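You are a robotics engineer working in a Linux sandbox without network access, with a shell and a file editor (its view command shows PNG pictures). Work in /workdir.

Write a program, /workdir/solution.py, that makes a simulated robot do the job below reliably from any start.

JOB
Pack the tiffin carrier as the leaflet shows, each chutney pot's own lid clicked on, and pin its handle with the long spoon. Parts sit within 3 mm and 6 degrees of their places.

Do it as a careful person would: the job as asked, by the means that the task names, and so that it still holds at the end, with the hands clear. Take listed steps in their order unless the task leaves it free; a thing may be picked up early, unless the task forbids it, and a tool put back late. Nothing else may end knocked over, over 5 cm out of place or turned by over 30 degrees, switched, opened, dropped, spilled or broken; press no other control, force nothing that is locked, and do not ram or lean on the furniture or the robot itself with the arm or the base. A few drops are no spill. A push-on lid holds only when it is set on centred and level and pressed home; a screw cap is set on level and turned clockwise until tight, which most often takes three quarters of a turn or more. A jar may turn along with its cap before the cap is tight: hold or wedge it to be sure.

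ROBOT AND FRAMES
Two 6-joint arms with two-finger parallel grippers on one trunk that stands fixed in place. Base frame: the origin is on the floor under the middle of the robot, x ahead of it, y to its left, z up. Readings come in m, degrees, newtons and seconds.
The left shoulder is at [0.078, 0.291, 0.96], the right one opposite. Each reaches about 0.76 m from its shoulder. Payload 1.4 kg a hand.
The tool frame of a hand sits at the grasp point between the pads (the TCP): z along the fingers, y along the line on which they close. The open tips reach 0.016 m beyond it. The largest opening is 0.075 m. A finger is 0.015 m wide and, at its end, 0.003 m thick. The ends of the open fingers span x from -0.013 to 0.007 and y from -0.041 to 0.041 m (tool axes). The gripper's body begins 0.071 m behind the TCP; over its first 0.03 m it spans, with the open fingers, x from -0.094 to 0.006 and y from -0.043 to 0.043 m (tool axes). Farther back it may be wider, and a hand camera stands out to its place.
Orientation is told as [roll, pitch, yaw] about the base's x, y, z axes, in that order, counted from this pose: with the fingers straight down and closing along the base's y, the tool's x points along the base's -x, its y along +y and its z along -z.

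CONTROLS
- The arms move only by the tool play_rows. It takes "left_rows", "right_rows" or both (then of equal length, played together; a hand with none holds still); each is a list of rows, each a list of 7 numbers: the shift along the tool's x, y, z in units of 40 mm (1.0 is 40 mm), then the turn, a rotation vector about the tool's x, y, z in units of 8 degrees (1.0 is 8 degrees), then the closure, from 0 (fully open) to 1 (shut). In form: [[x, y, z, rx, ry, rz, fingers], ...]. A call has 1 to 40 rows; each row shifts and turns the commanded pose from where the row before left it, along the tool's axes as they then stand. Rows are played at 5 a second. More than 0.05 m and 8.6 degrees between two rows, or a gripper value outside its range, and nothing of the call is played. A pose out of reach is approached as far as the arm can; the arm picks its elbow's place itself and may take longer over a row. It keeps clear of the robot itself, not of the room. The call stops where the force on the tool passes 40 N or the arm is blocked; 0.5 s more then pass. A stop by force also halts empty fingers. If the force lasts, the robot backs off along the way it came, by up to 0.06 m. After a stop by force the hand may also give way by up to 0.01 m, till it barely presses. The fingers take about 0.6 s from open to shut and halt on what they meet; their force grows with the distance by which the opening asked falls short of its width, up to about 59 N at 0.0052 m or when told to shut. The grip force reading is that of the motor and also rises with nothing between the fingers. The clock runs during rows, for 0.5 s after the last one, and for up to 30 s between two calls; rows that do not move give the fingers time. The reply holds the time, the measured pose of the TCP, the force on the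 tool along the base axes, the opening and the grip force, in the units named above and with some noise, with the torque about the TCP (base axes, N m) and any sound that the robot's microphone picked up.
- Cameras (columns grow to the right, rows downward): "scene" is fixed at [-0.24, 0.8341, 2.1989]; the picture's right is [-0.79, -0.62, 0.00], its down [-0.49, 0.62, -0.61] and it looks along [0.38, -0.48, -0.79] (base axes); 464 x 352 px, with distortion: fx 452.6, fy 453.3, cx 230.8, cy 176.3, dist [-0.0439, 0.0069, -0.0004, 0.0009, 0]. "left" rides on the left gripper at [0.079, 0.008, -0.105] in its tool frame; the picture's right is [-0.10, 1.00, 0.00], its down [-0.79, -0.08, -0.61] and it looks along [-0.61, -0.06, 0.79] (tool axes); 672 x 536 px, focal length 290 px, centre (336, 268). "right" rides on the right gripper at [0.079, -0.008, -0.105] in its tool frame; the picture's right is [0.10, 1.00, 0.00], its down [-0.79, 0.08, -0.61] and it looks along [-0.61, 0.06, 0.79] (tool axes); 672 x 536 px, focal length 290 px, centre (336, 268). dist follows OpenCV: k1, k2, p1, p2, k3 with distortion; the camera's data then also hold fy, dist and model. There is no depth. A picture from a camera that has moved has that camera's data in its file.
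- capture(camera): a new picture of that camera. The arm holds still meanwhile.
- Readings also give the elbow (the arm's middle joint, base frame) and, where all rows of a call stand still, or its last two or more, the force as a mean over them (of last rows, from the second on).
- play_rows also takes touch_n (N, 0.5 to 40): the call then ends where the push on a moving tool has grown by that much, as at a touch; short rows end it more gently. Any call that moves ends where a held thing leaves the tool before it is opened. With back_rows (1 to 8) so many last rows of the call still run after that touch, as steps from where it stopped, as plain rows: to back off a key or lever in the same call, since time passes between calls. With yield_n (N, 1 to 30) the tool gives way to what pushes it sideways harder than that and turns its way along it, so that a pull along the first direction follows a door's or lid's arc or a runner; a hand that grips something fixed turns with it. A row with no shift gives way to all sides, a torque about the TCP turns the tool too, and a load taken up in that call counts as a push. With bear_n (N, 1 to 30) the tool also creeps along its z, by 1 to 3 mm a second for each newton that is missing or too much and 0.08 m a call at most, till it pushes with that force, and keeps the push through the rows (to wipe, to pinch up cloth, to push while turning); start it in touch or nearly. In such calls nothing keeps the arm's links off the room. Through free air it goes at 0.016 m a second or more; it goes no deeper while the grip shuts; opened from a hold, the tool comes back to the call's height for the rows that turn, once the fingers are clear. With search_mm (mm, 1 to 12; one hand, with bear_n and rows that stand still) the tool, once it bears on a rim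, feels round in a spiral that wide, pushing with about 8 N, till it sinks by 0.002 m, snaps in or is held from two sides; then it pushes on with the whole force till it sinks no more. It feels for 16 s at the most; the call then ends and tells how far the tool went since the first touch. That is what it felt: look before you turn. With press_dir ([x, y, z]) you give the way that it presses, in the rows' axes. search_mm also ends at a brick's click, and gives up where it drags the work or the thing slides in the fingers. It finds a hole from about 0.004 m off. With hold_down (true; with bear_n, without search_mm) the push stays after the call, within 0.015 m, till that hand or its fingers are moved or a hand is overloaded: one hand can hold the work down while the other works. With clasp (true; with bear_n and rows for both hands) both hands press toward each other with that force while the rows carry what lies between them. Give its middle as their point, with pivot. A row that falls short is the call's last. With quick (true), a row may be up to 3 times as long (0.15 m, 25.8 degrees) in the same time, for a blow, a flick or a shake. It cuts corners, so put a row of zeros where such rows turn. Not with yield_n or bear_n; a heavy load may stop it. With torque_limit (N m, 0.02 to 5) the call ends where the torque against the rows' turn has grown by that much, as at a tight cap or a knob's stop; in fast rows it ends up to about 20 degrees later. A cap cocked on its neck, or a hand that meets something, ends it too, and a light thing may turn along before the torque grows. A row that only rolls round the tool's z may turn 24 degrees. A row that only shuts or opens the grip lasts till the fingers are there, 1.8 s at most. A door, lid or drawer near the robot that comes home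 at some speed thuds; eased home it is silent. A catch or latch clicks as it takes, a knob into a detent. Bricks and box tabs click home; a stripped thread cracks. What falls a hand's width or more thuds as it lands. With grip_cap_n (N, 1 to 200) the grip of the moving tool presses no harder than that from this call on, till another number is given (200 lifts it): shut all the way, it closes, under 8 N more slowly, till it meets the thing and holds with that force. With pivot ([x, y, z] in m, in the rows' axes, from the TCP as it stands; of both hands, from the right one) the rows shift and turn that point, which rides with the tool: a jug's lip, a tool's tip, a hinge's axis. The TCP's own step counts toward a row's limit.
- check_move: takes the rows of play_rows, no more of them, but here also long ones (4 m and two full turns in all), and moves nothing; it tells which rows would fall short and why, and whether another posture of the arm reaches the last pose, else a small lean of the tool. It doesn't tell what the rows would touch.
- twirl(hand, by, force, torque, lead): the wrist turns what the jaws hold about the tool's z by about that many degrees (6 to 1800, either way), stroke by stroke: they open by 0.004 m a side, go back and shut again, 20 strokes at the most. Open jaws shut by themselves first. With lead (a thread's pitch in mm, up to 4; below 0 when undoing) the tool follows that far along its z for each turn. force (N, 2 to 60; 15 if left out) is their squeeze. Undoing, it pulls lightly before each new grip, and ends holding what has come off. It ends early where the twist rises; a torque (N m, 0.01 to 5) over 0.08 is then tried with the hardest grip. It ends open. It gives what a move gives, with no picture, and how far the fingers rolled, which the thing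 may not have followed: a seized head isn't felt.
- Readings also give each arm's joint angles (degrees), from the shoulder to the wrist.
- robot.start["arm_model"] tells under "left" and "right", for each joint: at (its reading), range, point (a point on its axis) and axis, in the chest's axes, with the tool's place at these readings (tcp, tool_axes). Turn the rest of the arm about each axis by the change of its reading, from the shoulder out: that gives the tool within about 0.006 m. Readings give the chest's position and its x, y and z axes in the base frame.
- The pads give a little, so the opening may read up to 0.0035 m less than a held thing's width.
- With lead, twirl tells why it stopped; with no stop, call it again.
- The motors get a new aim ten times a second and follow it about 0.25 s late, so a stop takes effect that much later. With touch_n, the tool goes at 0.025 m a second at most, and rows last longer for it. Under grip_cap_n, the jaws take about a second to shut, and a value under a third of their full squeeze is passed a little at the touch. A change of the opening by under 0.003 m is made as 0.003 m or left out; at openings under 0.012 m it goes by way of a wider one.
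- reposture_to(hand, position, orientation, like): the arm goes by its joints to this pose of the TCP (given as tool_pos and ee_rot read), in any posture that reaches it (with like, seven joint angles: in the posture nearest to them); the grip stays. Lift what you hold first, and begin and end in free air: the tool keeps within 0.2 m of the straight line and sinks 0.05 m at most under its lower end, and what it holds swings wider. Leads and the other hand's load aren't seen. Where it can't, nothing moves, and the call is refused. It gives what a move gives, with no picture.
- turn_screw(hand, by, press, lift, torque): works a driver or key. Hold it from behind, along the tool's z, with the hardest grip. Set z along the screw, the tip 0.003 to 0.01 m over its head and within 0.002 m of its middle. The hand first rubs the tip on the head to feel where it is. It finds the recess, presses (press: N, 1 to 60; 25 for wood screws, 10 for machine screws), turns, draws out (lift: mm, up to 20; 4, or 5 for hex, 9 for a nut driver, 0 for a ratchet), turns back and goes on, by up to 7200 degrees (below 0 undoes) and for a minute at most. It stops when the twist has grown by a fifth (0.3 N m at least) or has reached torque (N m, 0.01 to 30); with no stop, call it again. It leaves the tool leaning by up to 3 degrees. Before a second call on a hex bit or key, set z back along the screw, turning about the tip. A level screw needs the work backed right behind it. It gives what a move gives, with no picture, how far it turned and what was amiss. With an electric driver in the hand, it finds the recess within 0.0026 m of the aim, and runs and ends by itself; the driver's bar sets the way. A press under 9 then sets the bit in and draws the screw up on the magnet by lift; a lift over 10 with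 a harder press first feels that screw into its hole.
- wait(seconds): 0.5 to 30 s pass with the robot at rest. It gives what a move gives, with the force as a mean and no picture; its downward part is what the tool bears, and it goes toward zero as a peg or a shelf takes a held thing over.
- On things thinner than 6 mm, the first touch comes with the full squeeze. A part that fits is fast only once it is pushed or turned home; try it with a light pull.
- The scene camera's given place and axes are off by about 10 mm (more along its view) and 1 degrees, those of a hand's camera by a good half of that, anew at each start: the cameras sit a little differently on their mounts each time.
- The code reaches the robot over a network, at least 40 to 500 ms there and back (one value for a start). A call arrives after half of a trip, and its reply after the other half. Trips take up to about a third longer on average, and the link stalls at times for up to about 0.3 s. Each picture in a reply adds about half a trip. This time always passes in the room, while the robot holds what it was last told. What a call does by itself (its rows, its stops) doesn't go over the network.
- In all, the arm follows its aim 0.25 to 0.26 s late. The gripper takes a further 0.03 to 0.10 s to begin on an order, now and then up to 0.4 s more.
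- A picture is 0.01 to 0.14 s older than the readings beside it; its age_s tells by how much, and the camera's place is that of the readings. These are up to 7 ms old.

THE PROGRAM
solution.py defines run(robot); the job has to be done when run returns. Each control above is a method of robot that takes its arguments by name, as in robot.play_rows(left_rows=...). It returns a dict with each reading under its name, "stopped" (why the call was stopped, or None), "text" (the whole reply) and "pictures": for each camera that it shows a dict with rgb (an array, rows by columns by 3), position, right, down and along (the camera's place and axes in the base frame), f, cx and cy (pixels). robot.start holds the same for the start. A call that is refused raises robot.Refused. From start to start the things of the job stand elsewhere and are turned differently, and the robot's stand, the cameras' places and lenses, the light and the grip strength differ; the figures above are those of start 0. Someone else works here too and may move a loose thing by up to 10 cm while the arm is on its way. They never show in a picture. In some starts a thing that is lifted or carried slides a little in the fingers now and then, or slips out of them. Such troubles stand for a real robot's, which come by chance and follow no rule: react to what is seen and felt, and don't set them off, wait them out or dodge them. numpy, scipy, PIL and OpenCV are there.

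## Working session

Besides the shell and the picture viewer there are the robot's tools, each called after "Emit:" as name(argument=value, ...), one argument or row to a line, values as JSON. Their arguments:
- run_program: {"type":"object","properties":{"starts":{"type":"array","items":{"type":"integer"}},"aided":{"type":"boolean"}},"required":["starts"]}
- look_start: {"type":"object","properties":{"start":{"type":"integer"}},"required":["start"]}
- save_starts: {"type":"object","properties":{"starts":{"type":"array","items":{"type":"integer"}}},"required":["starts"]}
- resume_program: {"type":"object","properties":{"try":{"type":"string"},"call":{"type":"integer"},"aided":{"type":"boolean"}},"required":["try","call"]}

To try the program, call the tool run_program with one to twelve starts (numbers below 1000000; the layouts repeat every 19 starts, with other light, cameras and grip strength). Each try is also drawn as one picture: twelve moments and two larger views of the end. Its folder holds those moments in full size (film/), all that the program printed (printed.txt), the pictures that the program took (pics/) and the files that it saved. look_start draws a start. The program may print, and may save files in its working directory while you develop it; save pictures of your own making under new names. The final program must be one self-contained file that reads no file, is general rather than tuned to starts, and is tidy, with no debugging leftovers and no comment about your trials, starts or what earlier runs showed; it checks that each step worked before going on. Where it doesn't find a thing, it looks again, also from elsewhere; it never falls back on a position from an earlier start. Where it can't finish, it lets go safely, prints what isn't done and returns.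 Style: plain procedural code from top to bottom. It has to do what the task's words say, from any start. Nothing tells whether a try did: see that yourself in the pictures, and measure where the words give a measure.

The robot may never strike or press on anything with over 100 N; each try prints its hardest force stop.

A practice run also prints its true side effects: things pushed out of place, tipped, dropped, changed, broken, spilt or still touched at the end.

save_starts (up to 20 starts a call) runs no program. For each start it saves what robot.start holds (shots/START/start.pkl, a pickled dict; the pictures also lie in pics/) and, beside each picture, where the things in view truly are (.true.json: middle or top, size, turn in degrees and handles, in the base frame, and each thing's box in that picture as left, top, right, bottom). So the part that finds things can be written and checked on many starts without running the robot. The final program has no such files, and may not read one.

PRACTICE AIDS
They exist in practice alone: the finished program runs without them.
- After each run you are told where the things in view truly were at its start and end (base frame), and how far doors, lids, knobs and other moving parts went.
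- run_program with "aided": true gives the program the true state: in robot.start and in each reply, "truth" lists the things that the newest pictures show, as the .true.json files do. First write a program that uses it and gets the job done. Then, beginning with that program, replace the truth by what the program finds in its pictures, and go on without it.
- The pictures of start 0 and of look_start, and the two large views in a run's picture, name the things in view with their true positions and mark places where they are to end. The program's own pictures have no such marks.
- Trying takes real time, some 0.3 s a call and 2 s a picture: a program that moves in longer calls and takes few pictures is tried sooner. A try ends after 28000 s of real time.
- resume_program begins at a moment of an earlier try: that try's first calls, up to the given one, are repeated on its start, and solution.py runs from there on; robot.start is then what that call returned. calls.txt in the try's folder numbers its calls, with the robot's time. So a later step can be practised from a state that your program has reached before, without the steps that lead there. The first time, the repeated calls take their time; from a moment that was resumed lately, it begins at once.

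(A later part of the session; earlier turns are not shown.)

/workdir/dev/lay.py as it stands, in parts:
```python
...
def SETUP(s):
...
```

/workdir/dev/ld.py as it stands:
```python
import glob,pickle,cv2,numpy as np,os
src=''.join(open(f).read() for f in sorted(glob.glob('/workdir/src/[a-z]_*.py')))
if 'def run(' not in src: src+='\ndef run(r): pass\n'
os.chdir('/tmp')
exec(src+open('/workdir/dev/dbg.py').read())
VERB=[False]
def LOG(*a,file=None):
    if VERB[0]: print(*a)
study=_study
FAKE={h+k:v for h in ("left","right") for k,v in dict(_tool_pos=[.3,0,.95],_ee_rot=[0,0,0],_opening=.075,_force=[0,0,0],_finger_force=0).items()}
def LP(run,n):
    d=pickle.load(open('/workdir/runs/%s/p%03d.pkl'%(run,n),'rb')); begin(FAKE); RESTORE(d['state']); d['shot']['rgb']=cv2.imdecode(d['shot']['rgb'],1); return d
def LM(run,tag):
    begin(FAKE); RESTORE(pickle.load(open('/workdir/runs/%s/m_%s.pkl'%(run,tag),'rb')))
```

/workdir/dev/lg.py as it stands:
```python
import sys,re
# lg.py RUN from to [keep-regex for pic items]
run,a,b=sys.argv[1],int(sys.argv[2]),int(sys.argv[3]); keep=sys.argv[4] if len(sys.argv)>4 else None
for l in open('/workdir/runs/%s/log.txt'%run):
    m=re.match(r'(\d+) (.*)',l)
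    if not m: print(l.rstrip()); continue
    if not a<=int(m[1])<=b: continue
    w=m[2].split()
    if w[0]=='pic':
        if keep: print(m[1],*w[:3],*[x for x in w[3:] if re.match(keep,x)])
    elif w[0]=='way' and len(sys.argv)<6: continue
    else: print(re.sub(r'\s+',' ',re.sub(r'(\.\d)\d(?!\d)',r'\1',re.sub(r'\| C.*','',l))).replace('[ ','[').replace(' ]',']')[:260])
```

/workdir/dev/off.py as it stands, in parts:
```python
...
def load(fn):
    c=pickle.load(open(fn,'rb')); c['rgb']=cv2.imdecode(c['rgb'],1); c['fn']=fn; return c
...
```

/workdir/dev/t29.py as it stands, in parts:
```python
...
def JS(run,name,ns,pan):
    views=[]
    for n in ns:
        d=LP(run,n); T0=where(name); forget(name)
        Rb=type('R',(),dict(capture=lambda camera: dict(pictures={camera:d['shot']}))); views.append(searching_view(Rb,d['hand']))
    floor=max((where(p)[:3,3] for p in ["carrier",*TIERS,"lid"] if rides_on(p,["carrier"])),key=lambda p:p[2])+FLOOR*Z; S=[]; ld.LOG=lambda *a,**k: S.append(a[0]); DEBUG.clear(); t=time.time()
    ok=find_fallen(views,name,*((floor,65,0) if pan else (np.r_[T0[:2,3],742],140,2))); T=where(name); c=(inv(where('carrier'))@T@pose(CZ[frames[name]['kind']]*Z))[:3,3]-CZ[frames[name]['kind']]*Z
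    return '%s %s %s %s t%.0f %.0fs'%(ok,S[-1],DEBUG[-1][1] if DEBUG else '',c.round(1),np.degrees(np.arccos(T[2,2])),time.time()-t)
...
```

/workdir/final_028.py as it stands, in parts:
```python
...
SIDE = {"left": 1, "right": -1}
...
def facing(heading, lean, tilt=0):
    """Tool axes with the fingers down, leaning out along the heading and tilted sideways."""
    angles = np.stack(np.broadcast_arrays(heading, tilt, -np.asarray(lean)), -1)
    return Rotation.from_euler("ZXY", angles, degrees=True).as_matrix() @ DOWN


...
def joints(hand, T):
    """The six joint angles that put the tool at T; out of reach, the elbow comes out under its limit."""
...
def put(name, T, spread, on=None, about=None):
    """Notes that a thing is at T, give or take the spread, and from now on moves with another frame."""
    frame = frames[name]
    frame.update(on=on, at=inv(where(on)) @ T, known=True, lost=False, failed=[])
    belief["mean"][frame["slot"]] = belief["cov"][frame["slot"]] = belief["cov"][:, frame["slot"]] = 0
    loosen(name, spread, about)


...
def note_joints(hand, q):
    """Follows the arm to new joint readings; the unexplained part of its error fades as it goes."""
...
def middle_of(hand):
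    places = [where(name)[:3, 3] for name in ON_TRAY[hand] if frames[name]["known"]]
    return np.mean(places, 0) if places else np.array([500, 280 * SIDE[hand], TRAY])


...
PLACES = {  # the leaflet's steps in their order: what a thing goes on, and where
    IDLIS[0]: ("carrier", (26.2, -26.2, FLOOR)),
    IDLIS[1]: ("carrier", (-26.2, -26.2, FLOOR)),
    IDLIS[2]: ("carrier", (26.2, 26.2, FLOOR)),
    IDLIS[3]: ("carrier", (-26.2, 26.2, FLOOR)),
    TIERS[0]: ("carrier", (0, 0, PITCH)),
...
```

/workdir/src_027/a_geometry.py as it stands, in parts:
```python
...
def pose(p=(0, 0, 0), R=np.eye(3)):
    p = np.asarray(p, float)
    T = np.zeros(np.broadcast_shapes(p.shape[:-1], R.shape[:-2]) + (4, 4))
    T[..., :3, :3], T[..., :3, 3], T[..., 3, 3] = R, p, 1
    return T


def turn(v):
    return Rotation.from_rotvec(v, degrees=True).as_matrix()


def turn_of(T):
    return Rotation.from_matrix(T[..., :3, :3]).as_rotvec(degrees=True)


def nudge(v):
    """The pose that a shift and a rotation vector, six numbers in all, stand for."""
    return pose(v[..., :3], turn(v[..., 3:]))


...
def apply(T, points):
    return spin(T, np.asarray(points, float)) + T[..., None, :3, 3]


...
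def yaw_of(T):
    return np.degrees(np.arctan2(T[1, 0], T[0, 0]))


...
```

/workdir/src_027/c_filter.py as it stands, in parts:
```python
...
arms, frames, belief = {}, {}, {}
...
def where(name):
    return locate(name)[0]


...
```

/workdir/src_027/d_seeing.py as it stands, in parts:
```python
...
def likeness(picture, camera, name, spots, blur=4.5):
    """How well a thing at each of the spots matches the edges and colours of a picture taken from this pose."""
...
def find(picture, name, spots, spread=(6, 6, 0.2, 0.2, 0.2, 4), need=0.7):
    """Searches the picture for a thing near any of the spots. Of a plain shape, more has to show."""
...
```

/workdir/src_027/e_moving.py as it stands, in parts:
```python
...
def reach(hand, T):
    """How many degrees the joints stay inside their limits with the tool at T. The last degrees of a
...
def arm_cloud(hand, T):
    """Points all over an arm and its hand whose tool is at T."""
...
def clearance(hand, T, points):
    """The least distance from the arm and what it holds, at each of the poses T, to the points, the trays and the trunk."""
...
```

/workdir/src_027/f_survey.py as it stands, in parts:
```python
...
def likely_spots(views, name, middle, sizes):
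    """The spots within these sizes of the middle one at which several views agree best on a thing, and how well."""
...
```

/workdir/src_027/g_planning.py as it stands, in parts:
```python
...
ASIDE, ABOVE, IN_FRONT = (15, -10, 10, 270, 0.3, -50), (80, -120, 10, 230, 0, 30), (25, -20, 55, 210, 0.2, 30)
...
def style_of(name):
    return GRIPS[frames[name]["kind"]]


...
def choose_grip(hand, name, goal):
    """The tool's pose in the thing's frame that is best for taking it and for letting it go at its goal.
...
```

View /workdir/v/a.png

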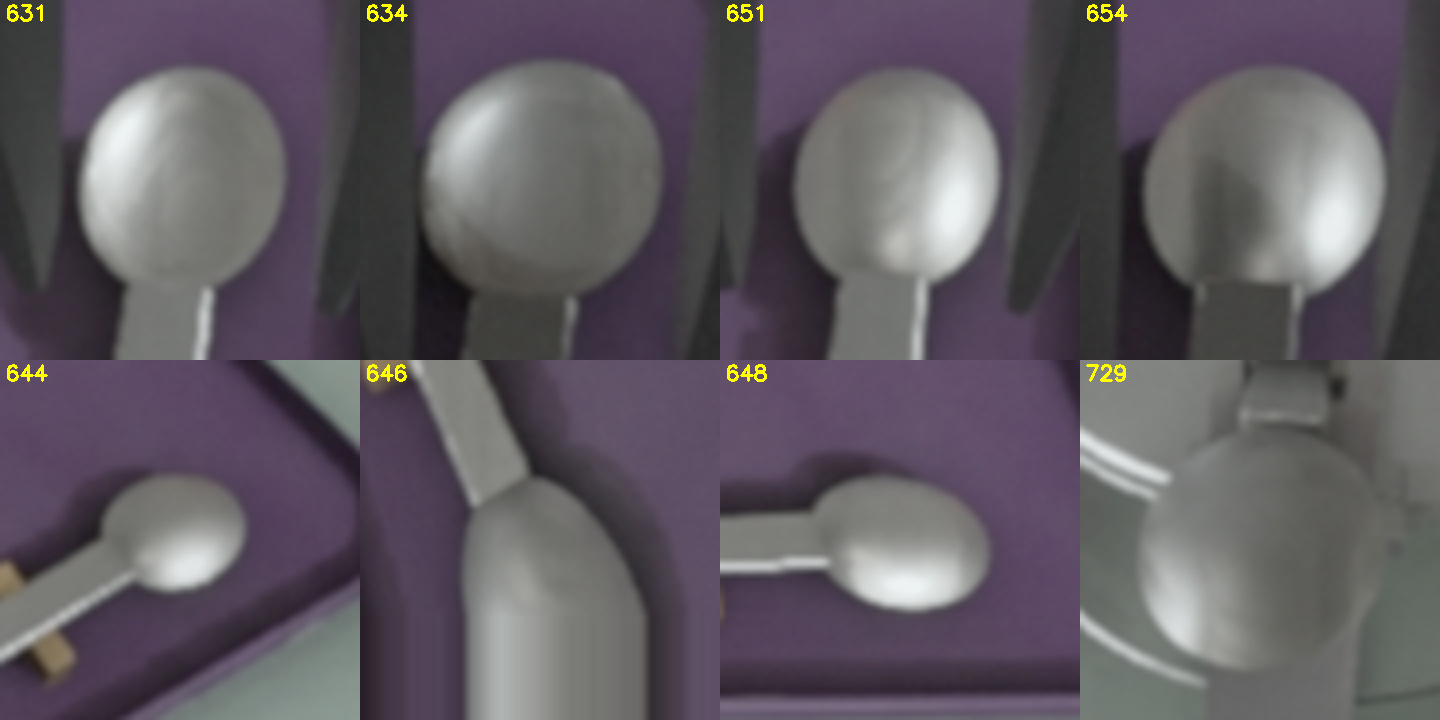

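```bash
cd /workdir; python3 - <<'E'
import glob,re,pickle
for d in sorted(glob.glob('runs/02[0-7]_*')):
    try: L=open(d+'/log.txt').read().split('\n')
    except: continue
    cur=None;pic=0
    for l in L:
        if m:=re.match(r'\d+ STEP (\D*) ',l): cur=m[1]
        if m:=re.match(r'\d+ pic (\d+)',l): pic=int(m[1])
        if cur in('spoon','handle') and ('forced drop' in l or ('!!' in l and 'left the tool' in l)):
            t=None
            for k in (1,2,3):
                try: tr=pickle.load(open(d+'/p%03d.pkl'%(pic+k),'rb'))['truth']
                except: break
                t=t or next((x for x in tr if cur in x['name']),None)
            print(d[5:],cur,'forced' if 'forced' in l else 'chance','pic',pic,t and {k:t[k] for k in t if k in('centre','yaw','tilt','size')})
E
```

```text
020_start25 spoon chance pic 187 {'centre': [0.385, -0.282, 0.754], 'size': [0.218, 0.031, 0.007], 'yaw': -89.0, 'tilt': 0}
023_start58 handle forced pic 222 {'centre': [0.686, -0.147, 0.763], 'size': [0.156, 0.037, 0.066], 'yaw': -105.0, 'tilt': 97}
023_start60 spoon forced pic 237 {'centre': [0.416, -0.199, 0.746], 'size': [0.218, 0.031, 0.007], 'yaw': -85.0, 'tilt': 1}
025_start73 spoon forced pic 215 {'centre': [0.416, -0.302, 0.746], 'size': [0.218, 0.031, 0.007], 'yaw': -88.0, 'tilt': 1}
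025_start74 spoon forced pic 221 {'centre': [0.4, -0.322, 0.754], 'size': [0.218, 0.031, 0.007], 'yaw': -89.0, 'tilt': 0}
025_start75 spoon forced pic 240 {'centre': [0.407, -0.17, 0.746], 'size': [0.218, 0.031, 0.007], 'yaw': -91.0, 'tilt': 1}
025_start76 spoon forced pic 249 {'centre': [0.408, -0.291, 0.746], 'size': [0.218, 0.031, 0.007], 'yaw': -88.0, 'tilt': 1}
025_start77 spoon forced pic 237 {'centre': [0.387, -0.277, 0.754], 'size': [0.218, 0.031, 0.007], 'yaw': -90.0, 'tilt': 0}
025_start81 spoon forced pic 212 {'centre': [0.433, -0.219, 0.751], 'size': [0.218, 0.031, 0.007], 'yaw': -81.0, 'tilt': 2}
025_start82 spoon forced pic 204 {'centre': [0.439, -0.215, 0.751], 'size': [0.218, 0.031, 0.007], 'yaw': -81.0, 'tilt': 2}
026_start90 handle chance pic 184 {'centre': [0.581, -0.32, 0.777], 'size': [0.156, 0.037, 0.066], 'yaw': -85.0, 'tilt': 0}
027_start104 handle chance pic 204 {'centre': [0.581, -0.185, 0.777], 'size': [0.156, 0.037, 0.066], 'yaw': -85.0, 'tilt': 0}
027_start95 spoon chance pic 191 {'centre': [0.386, -0.306, 0.754], 'size': [0.218, 0.031, 0.007], 'yaw': -89.0, 'tilt': 0}
```

```bash
cd /workdir/dev; cat ed.py; cat t29.py | cut -c1-240; cat lay.py | cut -c1-240; cat dry.py | cut -c1-260; python3 lg.py 023_start58 640 720 2>&1 | grep -v "drive\|travel\|grip" | cut -c1-110 | head -30
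```

```text
def sub(f,a,b):
    f='/workdir/src/'+f if '/' not in f else f
    s=open(f).read(); assert s.count(a)==1,(f,a,s.count(a)); open(f,'w').write(s.replace(a,b))
def cut(f,a,b,new):
    f='/workdir/src/'+f if '/' not in f else f
    s=open(f).read(); i=s.index(a); j=s.index(b,i+1) if b else len(s); open(f,'w').write(s[:i]+new+s[j:])
def S(f,a,b):
    import glob; sub(glob.glob('/workdir/src/%s_*.py'%f)[0],a,b)
from ld import *
import sys,ld,time,re
# t29.py : replays the searches of a run
def JS(run,name,ns,pan):
    views=[]
    for n in ns:
        d=LP(run,n); T0=where(name); forget(name)
        Rb=type('R',(),dict(capture=lambda camera: dict(pictures={camera:d['shot']}))); views.append(searching_view(Rb,d['hand']))
    floor=max((where(p)[:3,3] for p in ["carrier",*TIERS,"lid"] if rides_on(p,["carrier"])),key=lambda p:p[2])+FLOOR*Z; S=[]; ld.LOG=lambda *a,**k: S.append(a[0]); DEBUG.clear(); t=time.time()
    ok=find_fallen(views,name,*((floor,65,0) if pan else (np.r_[T0[:2,3],742],140,2))); T=where(name); c=(inv(where('carrier'))@T@pose(CZ[frames[name]['kind']]*Z))[:3,3]-CZ[frames[name]['kind']]*Z
    return '%s %s %s %s t%.0f %.0fs'%(ok,S[-1],DEBUG[-1][1] if DEBUG else '',c.round(1),np.degrees(np.arccos(T[2,2])),time.time()-t)
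if __name__=='__main__':
  for run in sorted(glob.glob('/workdir/runs/%s*'%sys.argv[1])):
    pics=[]
    for l in open(run+'/log.txt'):
        if m:=re.match(r'\d+ pic (\d+)',l): pics.append(int(m[1]))
        if m:=re.match(r'\d+ STEP (.*) \d+',l): name=m[1]; pics=[]
        if m:=re.match(r'\d+ CHECK found \w+ true\((\S+) (\S+) (\S+) (\S+)\)',l): print(run[-2:],SHORT(name),m.groups(),JS(run.split('/')[-1],name,pics[-3:],np.hypot(float(m[1]),float(m[2]))<65),flush=True)
  if len(sys.argv)>2:
    for ns in (146,147,148),(155,156,157): print(JS('021_start39','second vada',ns,False))
from ld import *
import sys; sys.path.insert(0,'/workdir'); from tools_truth import truth
def SETUP(s):
    begin(FAKE); tr=truth(s); used=set()
    for h,sd in SIDE.items(): note_joints(h,joints(h,pose([250,450*sd,1050],facing(0,5))))
    for t in tr:
        k=KIND[t['name']]; n=[n for n in THINGS if (n==k or n.split()[-1]==k) and n not in used][0]; used.add(n)
        put(n,nudge(np.r_[np.array(t['centre'][:2])*1000,740 if k=='carrier' else 744,0,0,t['yaw']]),[0]*6)
    for a,b in (('red','green'),('green','red')):
        if not frames[a+' cap']['known']: put(a+' cap',where(a+' pot')@pose([0,80,0]),[0]*6)
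    return [n for n in THINGS if not frames[n]['known']]
if __name__=='__main__':
    np.set_printoptions(precision=0)
    for s in range(19):
        m=SETUP(s); print(s,*[where(n)[:2,3] for n in ('carrier','spoon','handle','lid','red cap') if n not in m],round(yaw_of(where('carrier'))),round(yaw_of(where('spoon'))),middle_of('right')[:2],middle_of('left')[:2],'gap',round((middle
    print({k:len(frames[k]['cloud']) for k in THINGS})
from lay import *
import ld,time
# dry.py layouts : whole job with perfect sensing, checks the planning
def segs(h,q):
    T,ax,p=chain(h,q)
    return dict(upper=(p[1],p[2]),fore=(p[2],p[3]),link=(p[3],p[4]),j4=(p[4],p[4]+SIDE[h]*70*ax[4]),motor=(p[5],apply(T,[[-44,0,-75]])[0]),cam=tuple(apply(T,[[0,0,-117],[88,0,-117]])),fing=tuple(apply(T,[[-44,0,-60],[0,0,16]])))
S=np.linspace(0,1,12)[:,None]
def sd(a,b): return norm((a[0]+S*(a[1]-a[0]))[:,None]-(b[0]+S*(b[1]-b[0])),axis=-1).min()
R={}
def dr(r,h,p,free=True,push=0):
    if arms[h]['holds'] and len(p)>8:
        P=(pose_at(h,p)@inv(where(h))@where(arms[h]['holds']))[:,:3,3]; k=arms[h]['holds'].split()[-1][:3]; R['z'][k]=max(R['z'].get(k,0),int(P[:,2].max()-740)); R['x']=min(R['x'],int(P[:,0].min()-where('carrier')[0,3])) if k!='car' else R['x']
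    o=segs(OTHER[h],arms[OTHER[h]]['q']); R['rows']+=len(p)
    for q in p[::-4]:
        if norm((chain(h,q)[0]-where(OTHER[h]))[:3,3])<330:
            m=segs(h,q)
            for a in m:
                for b in o:
                    if {a,b}&{'upper','fore','link'} and (d:=sd(m[a],o[b]))<R['d'][0]: R['d']=(round(d),h,a,b,R['step'])
    note_joints(h,p[-1]-joint_errors(h,p[-1],arms[h]['play'])[0]); arms[h]['q']=p[-1]-joint_errors(h,p[-1],arms[h]['play'])[0]
    return dict(heard='snap')
def gr(r,h,op,force=200): arms[h]['opening']=op if op else style_of(R['step'])['width']
def lg(*a,**k):
    if a[0]=='STEP': R['step']=a[1]
    if a[0]=='travel' and a[6]>R['k'][0]: R['k']=(a[6],R['step'])
    if a[0]=='release' and 'idli' in a[1]: R['tilt'].append(int(round(np.degrees(np.arccos(turn(a[2])[2,2])))))
    if V: print(*a)
vp=ld.viewpoint
def vp2(h,*a):
    T=vp(h,*a)
    if R['step']=='spoon': R['v'].append((inv(where('carrier')@pose(160*Z))@T@pose([79,0,-105]))[:3,3].round().astype(int).tolist())
    return T
ld.drive=dr; ld.grip=gr; ld.look=lambda *a,**k: True; ld.LOG=lg; ld.MARK=ld.CHECK=lambda *a: None; ld.viewpoint=vp2; ld.sharpness=lambda p,n,T: np.zeros(len(T))
class Rb: Refused=KeyError
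V='v' in sys.argv
for s in [int(a) for a in sys.argv[1:] if a!='v']:
    SETUP(s%19); t=time.time(); R.update(z={},x=0,d=(999,),k=(0,),v=[],rows=0,tilt=[])
    g=np.random.default_rng(s)
    for h in SIDE: arms[h]['picture']=None
    for h in SIDE: belief['mean'][arms[h]['errors']][:6]=g.normal(size=6)*ERROR_SPREAD[0]*.8; belief['mean'][arms[h]['base']]=g.normal(size=3)*10; note_joints(h,joints(h,pose([330,350*SIDE[h],950],facing(0,5))))
    gap=(middle_of('right')+middle_of('left'))[1]/2+15; C=nudge(np.r_[middle_of('right')[0]-88,np.clip(0,gap-25,gap+25),740,0,0,-80])
    left=pack(Rb,{"carrier": (None, C), **{name: (base, pose(offset)) for name, (base, offset) in PLACES.items()}})
    for h in SIDE: rest(Rb,h)
    print(s,left,R['d'],R['k'],R['z'],R['x'],R['tilt'],R['rows'],'%.0fs'%(time.time()-t),flush=True)
640 settle right 0 [0.1 -0.6 -0.7] [0.0 -0.0 -0.0] 
641 in hand third vada [-0.7 0. -1.8] [-0.0 0.1 -0.0] 
641 release third vada [0. 0. 100.] 0.2 [1] 
645 settle right 1 [-0.2 0.5 -0.0 -0.2 0.5 -0.0] [0.1 -0.0 0.2] 
646 CHECK lined up thva true(-0.6 32.0 86.0 t1) mine(-0.6 32.8 86.6 t0.1) 
648 CHECK opened thva true(-0.6 32.0 86.0 t0) mine(-0.0 33.0 85.7 t0.0) 
654 CHECK inspected grca true(0.8 -31.0 64.3 t0) mine(0.5 -30.9 64.8 t0.4) seti true(0.0 0.0 82.0 t0) mine(-0.
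654 ===== third vada clock 1288.8 cpu 181 
654 STEP lid 1 
661 settle left 0 [-0.2 -0.1 -0.3] [0.0 0.0 0.0] 
664 in hand lid [-0.5 -0.0 -0.6] [0.1 -0.2 -0.0] 
664 release lid [0. 0. 52.] 0.0 [] 
669 CHECK top lid true(0.3 -54.6 141.5 t0) mine(0.4 -54.9 141.9 t0.6) 
674 settle left 2 [0.2 -0.0 -0.1 0.2 -0.0 -0.1] [-0.0 0.0 0.2] 
675 CHECK lined up lid true(0.0 0.0 130.5 t0) mine(0.1 0.2 130.8 t0.0) 
676 lag -0.1 [0. 0. 0.5] [-0.3 0.3 -0.1] 
678 CHECK opened lid true(0.0 0.0 122.5 t0) mine(0.3 0.3 123.0 t0.0) 
681 tilt lid 0.3 z 122.5 
681 CHECK inspected lid true(0.0 0.0 122.5 t0) mine(-0.0 0.4 122.9 t0.0) 
681 ===== lid clock 1342.9 cpu 190 
681 STEP handle 1 
692 settle right 3 [0.4 0.2 0.3] [0.0 -0.1 0.0] 
695 in hand handle [-0.1 0.1 -0.2] [0.6 0.3 -0.2] 
695 release handle [0. 0. 0.] 0.0 [] 
696 MISHAP forced drop handle [601. -158. 150.] rel [211. 148.] 
697 !! None ['heard: thud'] 
698 CHECK dropped han NOTRUTH mine(210.7 148.0 149.8) 
698 MISHAP lies [([0.686, -0.147, 0.763], 97)] 
698 MISHAP dropped 
698 STEP handle 2 
```

```bash
cd /workdir/dev; cat > e1.py <<'E'
from ed import *
S('g','''def turns_of(name):''','''def rolled(name, angle):
    """The turn, in a long thing's own frame, about the line along it on which it is gripped."""
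    point = pose(style_of(name)["point"])
    return point @ pose(R=turn(np.multiply.outer(angle, X))) @ inv(point)


def roll_of(name):
    """By how much the handle or the spoon has rolled over, if it has."""
    _, y, z = where(name)[2, :3]
    return (np.degrees(np.arctan2(y, z)) + 135) % 360 - 135 if z < 0.5 and style_of(name)["end"] else 0


def turns_of(name):''')
S('g','''style, turns, failed = style_of(name), turns_of(name), frames[name]["failed"]''','''style, turns, failed = style_of(name), rolled(name, -roll_of(name)) @ turns_of(name), frames[name]["failed"]''')
S('g','''slopes=[0], views=[])''','''slopes=[0], views=[], end=None)''')
S('g','''stops=[44, 34, 22, 12, 1], views=[ASIDE]),''','''stops=[44, 34, 22, 12, 1], views=[ASIDE], end=(-72, 0, 26)),''')
S('g','''views=[ABOVE, IN_FRONT]),''','''views=[ABOVE, IN_FRONT], end=(-97, 90, 3)),''')
S('g','''only to be shifted a little.
''','''only to be shifted a little.
# A long thing that has rolled over is righted by its "end": a place along it, the tool's roll and the width there.
''')
S('f','''def likely_spots(views, name, middle, sizes):
    """The spots within these sizes of the middle one at which several views agree best on a thing, and how well."""
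''','''def likely_spots(views, name, middle, sizes, lying=np.eye(4)):
    """The spots within these sizes of the middle one at which several views agree best on a thing that lies so, and how well."""
    def laid(spots):
        return np.c_[(nudge(spots) @ lying)[:, :3, 3], turn_of(nudge(spots) @ lying)]

''')
S('f','''likeness(*view, name, spots, blur)''','''likeness(*view, name, laid(spots), blur)''')
S('f','''    return best, scores.max(initial=0)''','''    return laid(best), scores.max(initial=0)''')
S('f','''    if level_score > max(0.3, 0.78 * askew_score):''','''    if name == "handle":
        lying, lying_score = likely_spots(views, name, np.r_[middle + 24 * Z, 0, 0, 0], [size, size, 6, 5, 5, 180], pose(R=turn(94 * X)))
        LOG("  lying %.2f" % lying_score, lying[:1])  #D
        if lying_score > max(0.3, level_score, askew_score):
            return find(views[-1][0], name, lying, [2] * 6)
    if level_score > max(0.3, 0.78 * askew_score):''')
S('f','''unless it fits clearly better askew or on top of something."""''','''unless it fits clearly better askew or on top of something. The handle may lie on its side."""''')
E
python3 e1.py; python3 lg.py 023_start58 698 730 2>&1 | grep "pic" | cut -c1-60 | head -5; cat > t44.py <<'E'
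from t29 import *
print(JS('023_start58','handle',(223,224,225),False), apply(where('handle'),[[0,0,33]]), yaw_of(where('handle')), roll_of('handle'))
h=choose_grip('right','handle',where('carrier')@pose(132*Z)); print(DEV['plan'])
for r,n in ('026_start90',184),('027_start104',204):
    S=[]
    print(JS(r,'handle',(n+1,n+2,n+3),False), apply(where('handle'),[[0,0,33]]), yaw_of(where('handle')), roll_of('handle'))
print(len(nudge(np.zeros((0,6)))), turn_of(np.zeros((0,4,4))).shape)
E
python3 t44.py
```

```text
True   lying 0.63 0.78 [225.5 233.   -7.6] t97 11s [[ 686.78 -152.32  764.67]] 74.7101165877366 97.17867954792183
(np.int64(0), np.int64(25), np.int64(-40), np.float64(31.245606834824343), np.float64(13.43583590784566), np.float64(16.19756507873535), np.float64(52.686762745790304))
True   lying 0.47 0.83 [327.1 171.5   4. ] t0 11s [[ 575.83 -310.29  776.13]] -85.82540904690673 0
True   lying 0.46 0.85 [296.8 176.9   3.6] t0 11s [[ 584.48 -184.47  775.85]] -84.16999520043733 0
0 (0, 3)
```

```bash
cd /workdir/dev; cat > t45.py <<'E'
from lay import *
import pickle,collections
g=np.random.default_rng(1); out=[]
for k in range(120):
    SETUP(k%19); C=nudge(np.r_[middle_of('right')[0]-88,np.clip(0,*((middle_of('right')+middle_of('left'))[1]/2+15+np.array([-25,25]))),740,0,0,-80]); put('carrier',C,[0]*6)
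    name='handle' if k%3 else 'spoon'
    for n,(b,o) in PLACES.items():
        if n==name: break
        put(n,where(b)@pose(o),[0]*6,b)
    for h in SIDE: note_joints(h,joints(h,pose([330,350*SIDE[h],950],facing(0,5))))
    p=where(name)[:3,3]
    if name=='handle':
        T=pose(p+[g.normal(-25,25),g.normal(10,30),15],turn((g.normal(-88,15))*Z)@turn(g.choice([-94,94])*X))@pose(-8*Z)
    else:
        T=pose(p+[abs(g.normal(0,25)),g.normal(10,30),g.choice([0,-9])],turn((g.normal(-88,10))*Z))@rolled(name,180)
    put(name,T,[0]*6)
    try: h=choose_grip('right',name,C@pose(PLACES[name][1]))
    except RuntimeError as e: print(k,e,apply(T,[style_of(name)['point']])); continue
    r=roll_of(name); hu=rolled(name,r)@h
    if hu[0,0]>0: hu=turns_of(name)[-1]@hu; r=-r
    out.append((name,round(r),tuple(int(v) for v in DEV['plan'][:3]),hu))
print(sorted(collections.Counter((o[0][0],o[1],o[2][1:]) for o in out).items()))
pickle.dump(out,open('/tmp/holds.pkl','wb'))
E
python3 t45.py
```

```text
[(('h', -94, (10, -15)), 1), (('h', -94, (10, -10)), 9), (('h', -94, (10, -5)), 3), (('h', -94, (15, -10)), 10), (('h', -94, (15, -5)), 1), (('h', -94, (20, -15)), 3), (('h', -94, (20, -10)), 12), (('h', 94, (0, -25)), 1), (('h', 94, (5, -30)), 1), (('h', 94, (5, -25)), 6), (('h', 94, (5, -20)), 2), (('h', 94, (10, -35)), 1), (('h', 94, (10, -30)), 3), (('h', 94, (10, -25)), 2), (('h', 94, (10, -20)), 3), (('h', 94, (10, -15)), 1), (('h', 94, (10, -10)), 1), (('h', 94, (10, -5)), 2), (('h', 94, (15, -30)), 1), (('h', 94, (15, -25)), 7), (('h', 94, (15, -20)), 1), (('h', 94, (15, -15)), 1), (('h', 94, (15, -10)), 1), (('h', 94, (20, -25)), 2), (('h', 94, (20, -20)), 3), (('h', 94, (20, -15)), 1), (('h', 94, (25, -25)), 1), (('s', -180, (30, 0)), 6), (('s', 180, (-10, 0)), 10), (('s',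 180, (0, 0)), 24)]
```

```bash
cd /workdir/dev; cat > t46.py <<'E'
from lay import *
import pickle
SETUP(0); put('carrier',nudge(np.r_[0,0,740,0,0,-80]),[0]*6)
for n,(b,o) in PLACES.items(): put(n,where(b)@pose(o),[0]*6,b)
P=np.concatenate([apply(where(n),frames[n]['cloud']) for n in('carrier','handle','lid')]); P=P[P[:,2]>860][::3]
P=np.concatenate([P+[x,y,0] for x in(350,410) for y in(-75,-25,25,75)])
for h in SIDE: arms[h]['opening']=45
cases=[('spoon',180,a) for a in((0,-10,0),(0,0,0),(180,30,0))]+[('handle',r,a) for r,a in((-94,(0,10,-5)),(-94,(0,20,-15)),(94,(0,0,-25)),(94,(0,10,-5)),(94,(0,10,-35)),(97,(0,25,-40)))]
g=np.random.default_rng(0)
def ev(v,cs):
    L=pose(v[:,:3],Rotation.from_euler('ZYX',v[:,3:],degrees=True).as_matrix()); S=[]; W=[]
    for name,r,a in cs:
        st=style_of(name); x,ps,_=st['end']; U=L@pose([-x,0,-st['point'][2]])
        Rr=U@pose(st['point'],facing(*a))@pose((st['depth']-16)*Z)
        E=L@pose(R=facing(0,90)); Ls=[E@pose(-b*Z,turn((ps*-1+r*s)*Z)) for s,b in((1,45),(1,0),(.5,0),(0,0),(0,45))]
        S+=[reach('right',Rr)]+[np.min([reach('left',l) for l in Ls],0)]; W.append((Rr,Ls))
    return np.array(S),W
for cs in cases,cases[:3],cases[3:]:
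    v=g.uniform([350,-300,900,-100,-15,-30],[620,50,1060,-20,35,30],(60000,6)); S,W=ev(v,cs); m=S.min(0); n=0
    for i in np.argsort(-m)[:1500]:
        c=min(clearance('left',np.array([l[i] for l in W[k][1]]),P).min() for k in (0,-1))
        if c<22: continue
        c=min(min(clearance('left',np.array([l[i] for l in Ls]),P).min(),clearance('right',Rr[i][None],P)[0]) for Rr,Ls in W)
        if c<22: continue
        print(v[i].round(),S[:,i].round().astype(int),round(c),[round(clearance('left',np.array([l[i] for l in Ls]),arm_cloud('right',Rr[i])).min()) for Rr,Ls in W]); n+=1
        if n>3: break
    print()
E
python3 t46.py
```

```text
[ 372.  -99. 1012.  -71.   26.   24.] [ 36  -7  40  -7  -8  -7  31  57  20  57   7 -12  31 -12  -6 -12 -13 -15] 24 [50, 50, 50, 11, -5, 27, 11, 12, 1]
[ 377.  -73. 1031.  -67.   32.   27.] [ 38 -11  44 -11  -8 -11  29  60  21  60   6 -15  29 -15  -9 -15 -16 -18] 31 [50, 50, 50, 11, -5, 27, 11, 12, 1]
[ 357. -182.  998.  -95.   34.    8.] [ 28 -11  31 -11 -16 -11  25  16  13  16   3 -16  25 -16  -7 -16 -12 -19] 26 [50, 50, 50, 11, -5, 27, 11, 12, 1]
[ 369. -103. 1044.  -69.   35.   26.] [ 32  -9  37  -9 -19  -9  31  44  17  44   2 -14  31 -14 -11 -14 -16 -17] 46 [50, 50, 50, 11, -5, 27, 11, 12, 1]

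[ 461. -116. 1050.  -91.    0.   18.] [15  9 14  9 13  9] 23 [50, 50, 50]
[ 351.   32. 1056.  -82.    5.   12.] [15  6 10  6 20  6] 22 [50, 50, 50]
[ 429.    9. 1054.  -82.    1.   21.] [20  6 17  6 22  6] 27 [50, 50, 50]
[ 354.  -28. 1036.  -91.   16.   -6.] [8 5 5 5 9 5] 24 [50, 50, 50]

[ 354. -215.  975.  -28.    9.   25.] [25 40 28 40 -2  8 25  8  1  8 13  5] 24 [11, -5, -8, 10, -10, -11]
[ 359. -298.  971.  -23.    2.   27.] [25 14 34 14  4 -1 25 -1 12 -1 29 -4] 40 [-44, -47, -65, -58, -68, -60]
[ 355. -268. 1004.  -27.  -10.   13.] [24 13 30 13 -2 -1 24 -1  2 -1 16 -4] 24 [1, -5, -49, -30, -50, -40]
[ 353. -231. 1007.  -23.   -6.   15.] [21 18 26 18 -7  1 21  1 -3  1 11 -2] 32 [11, -5, -34, -13, -40, -34]
```

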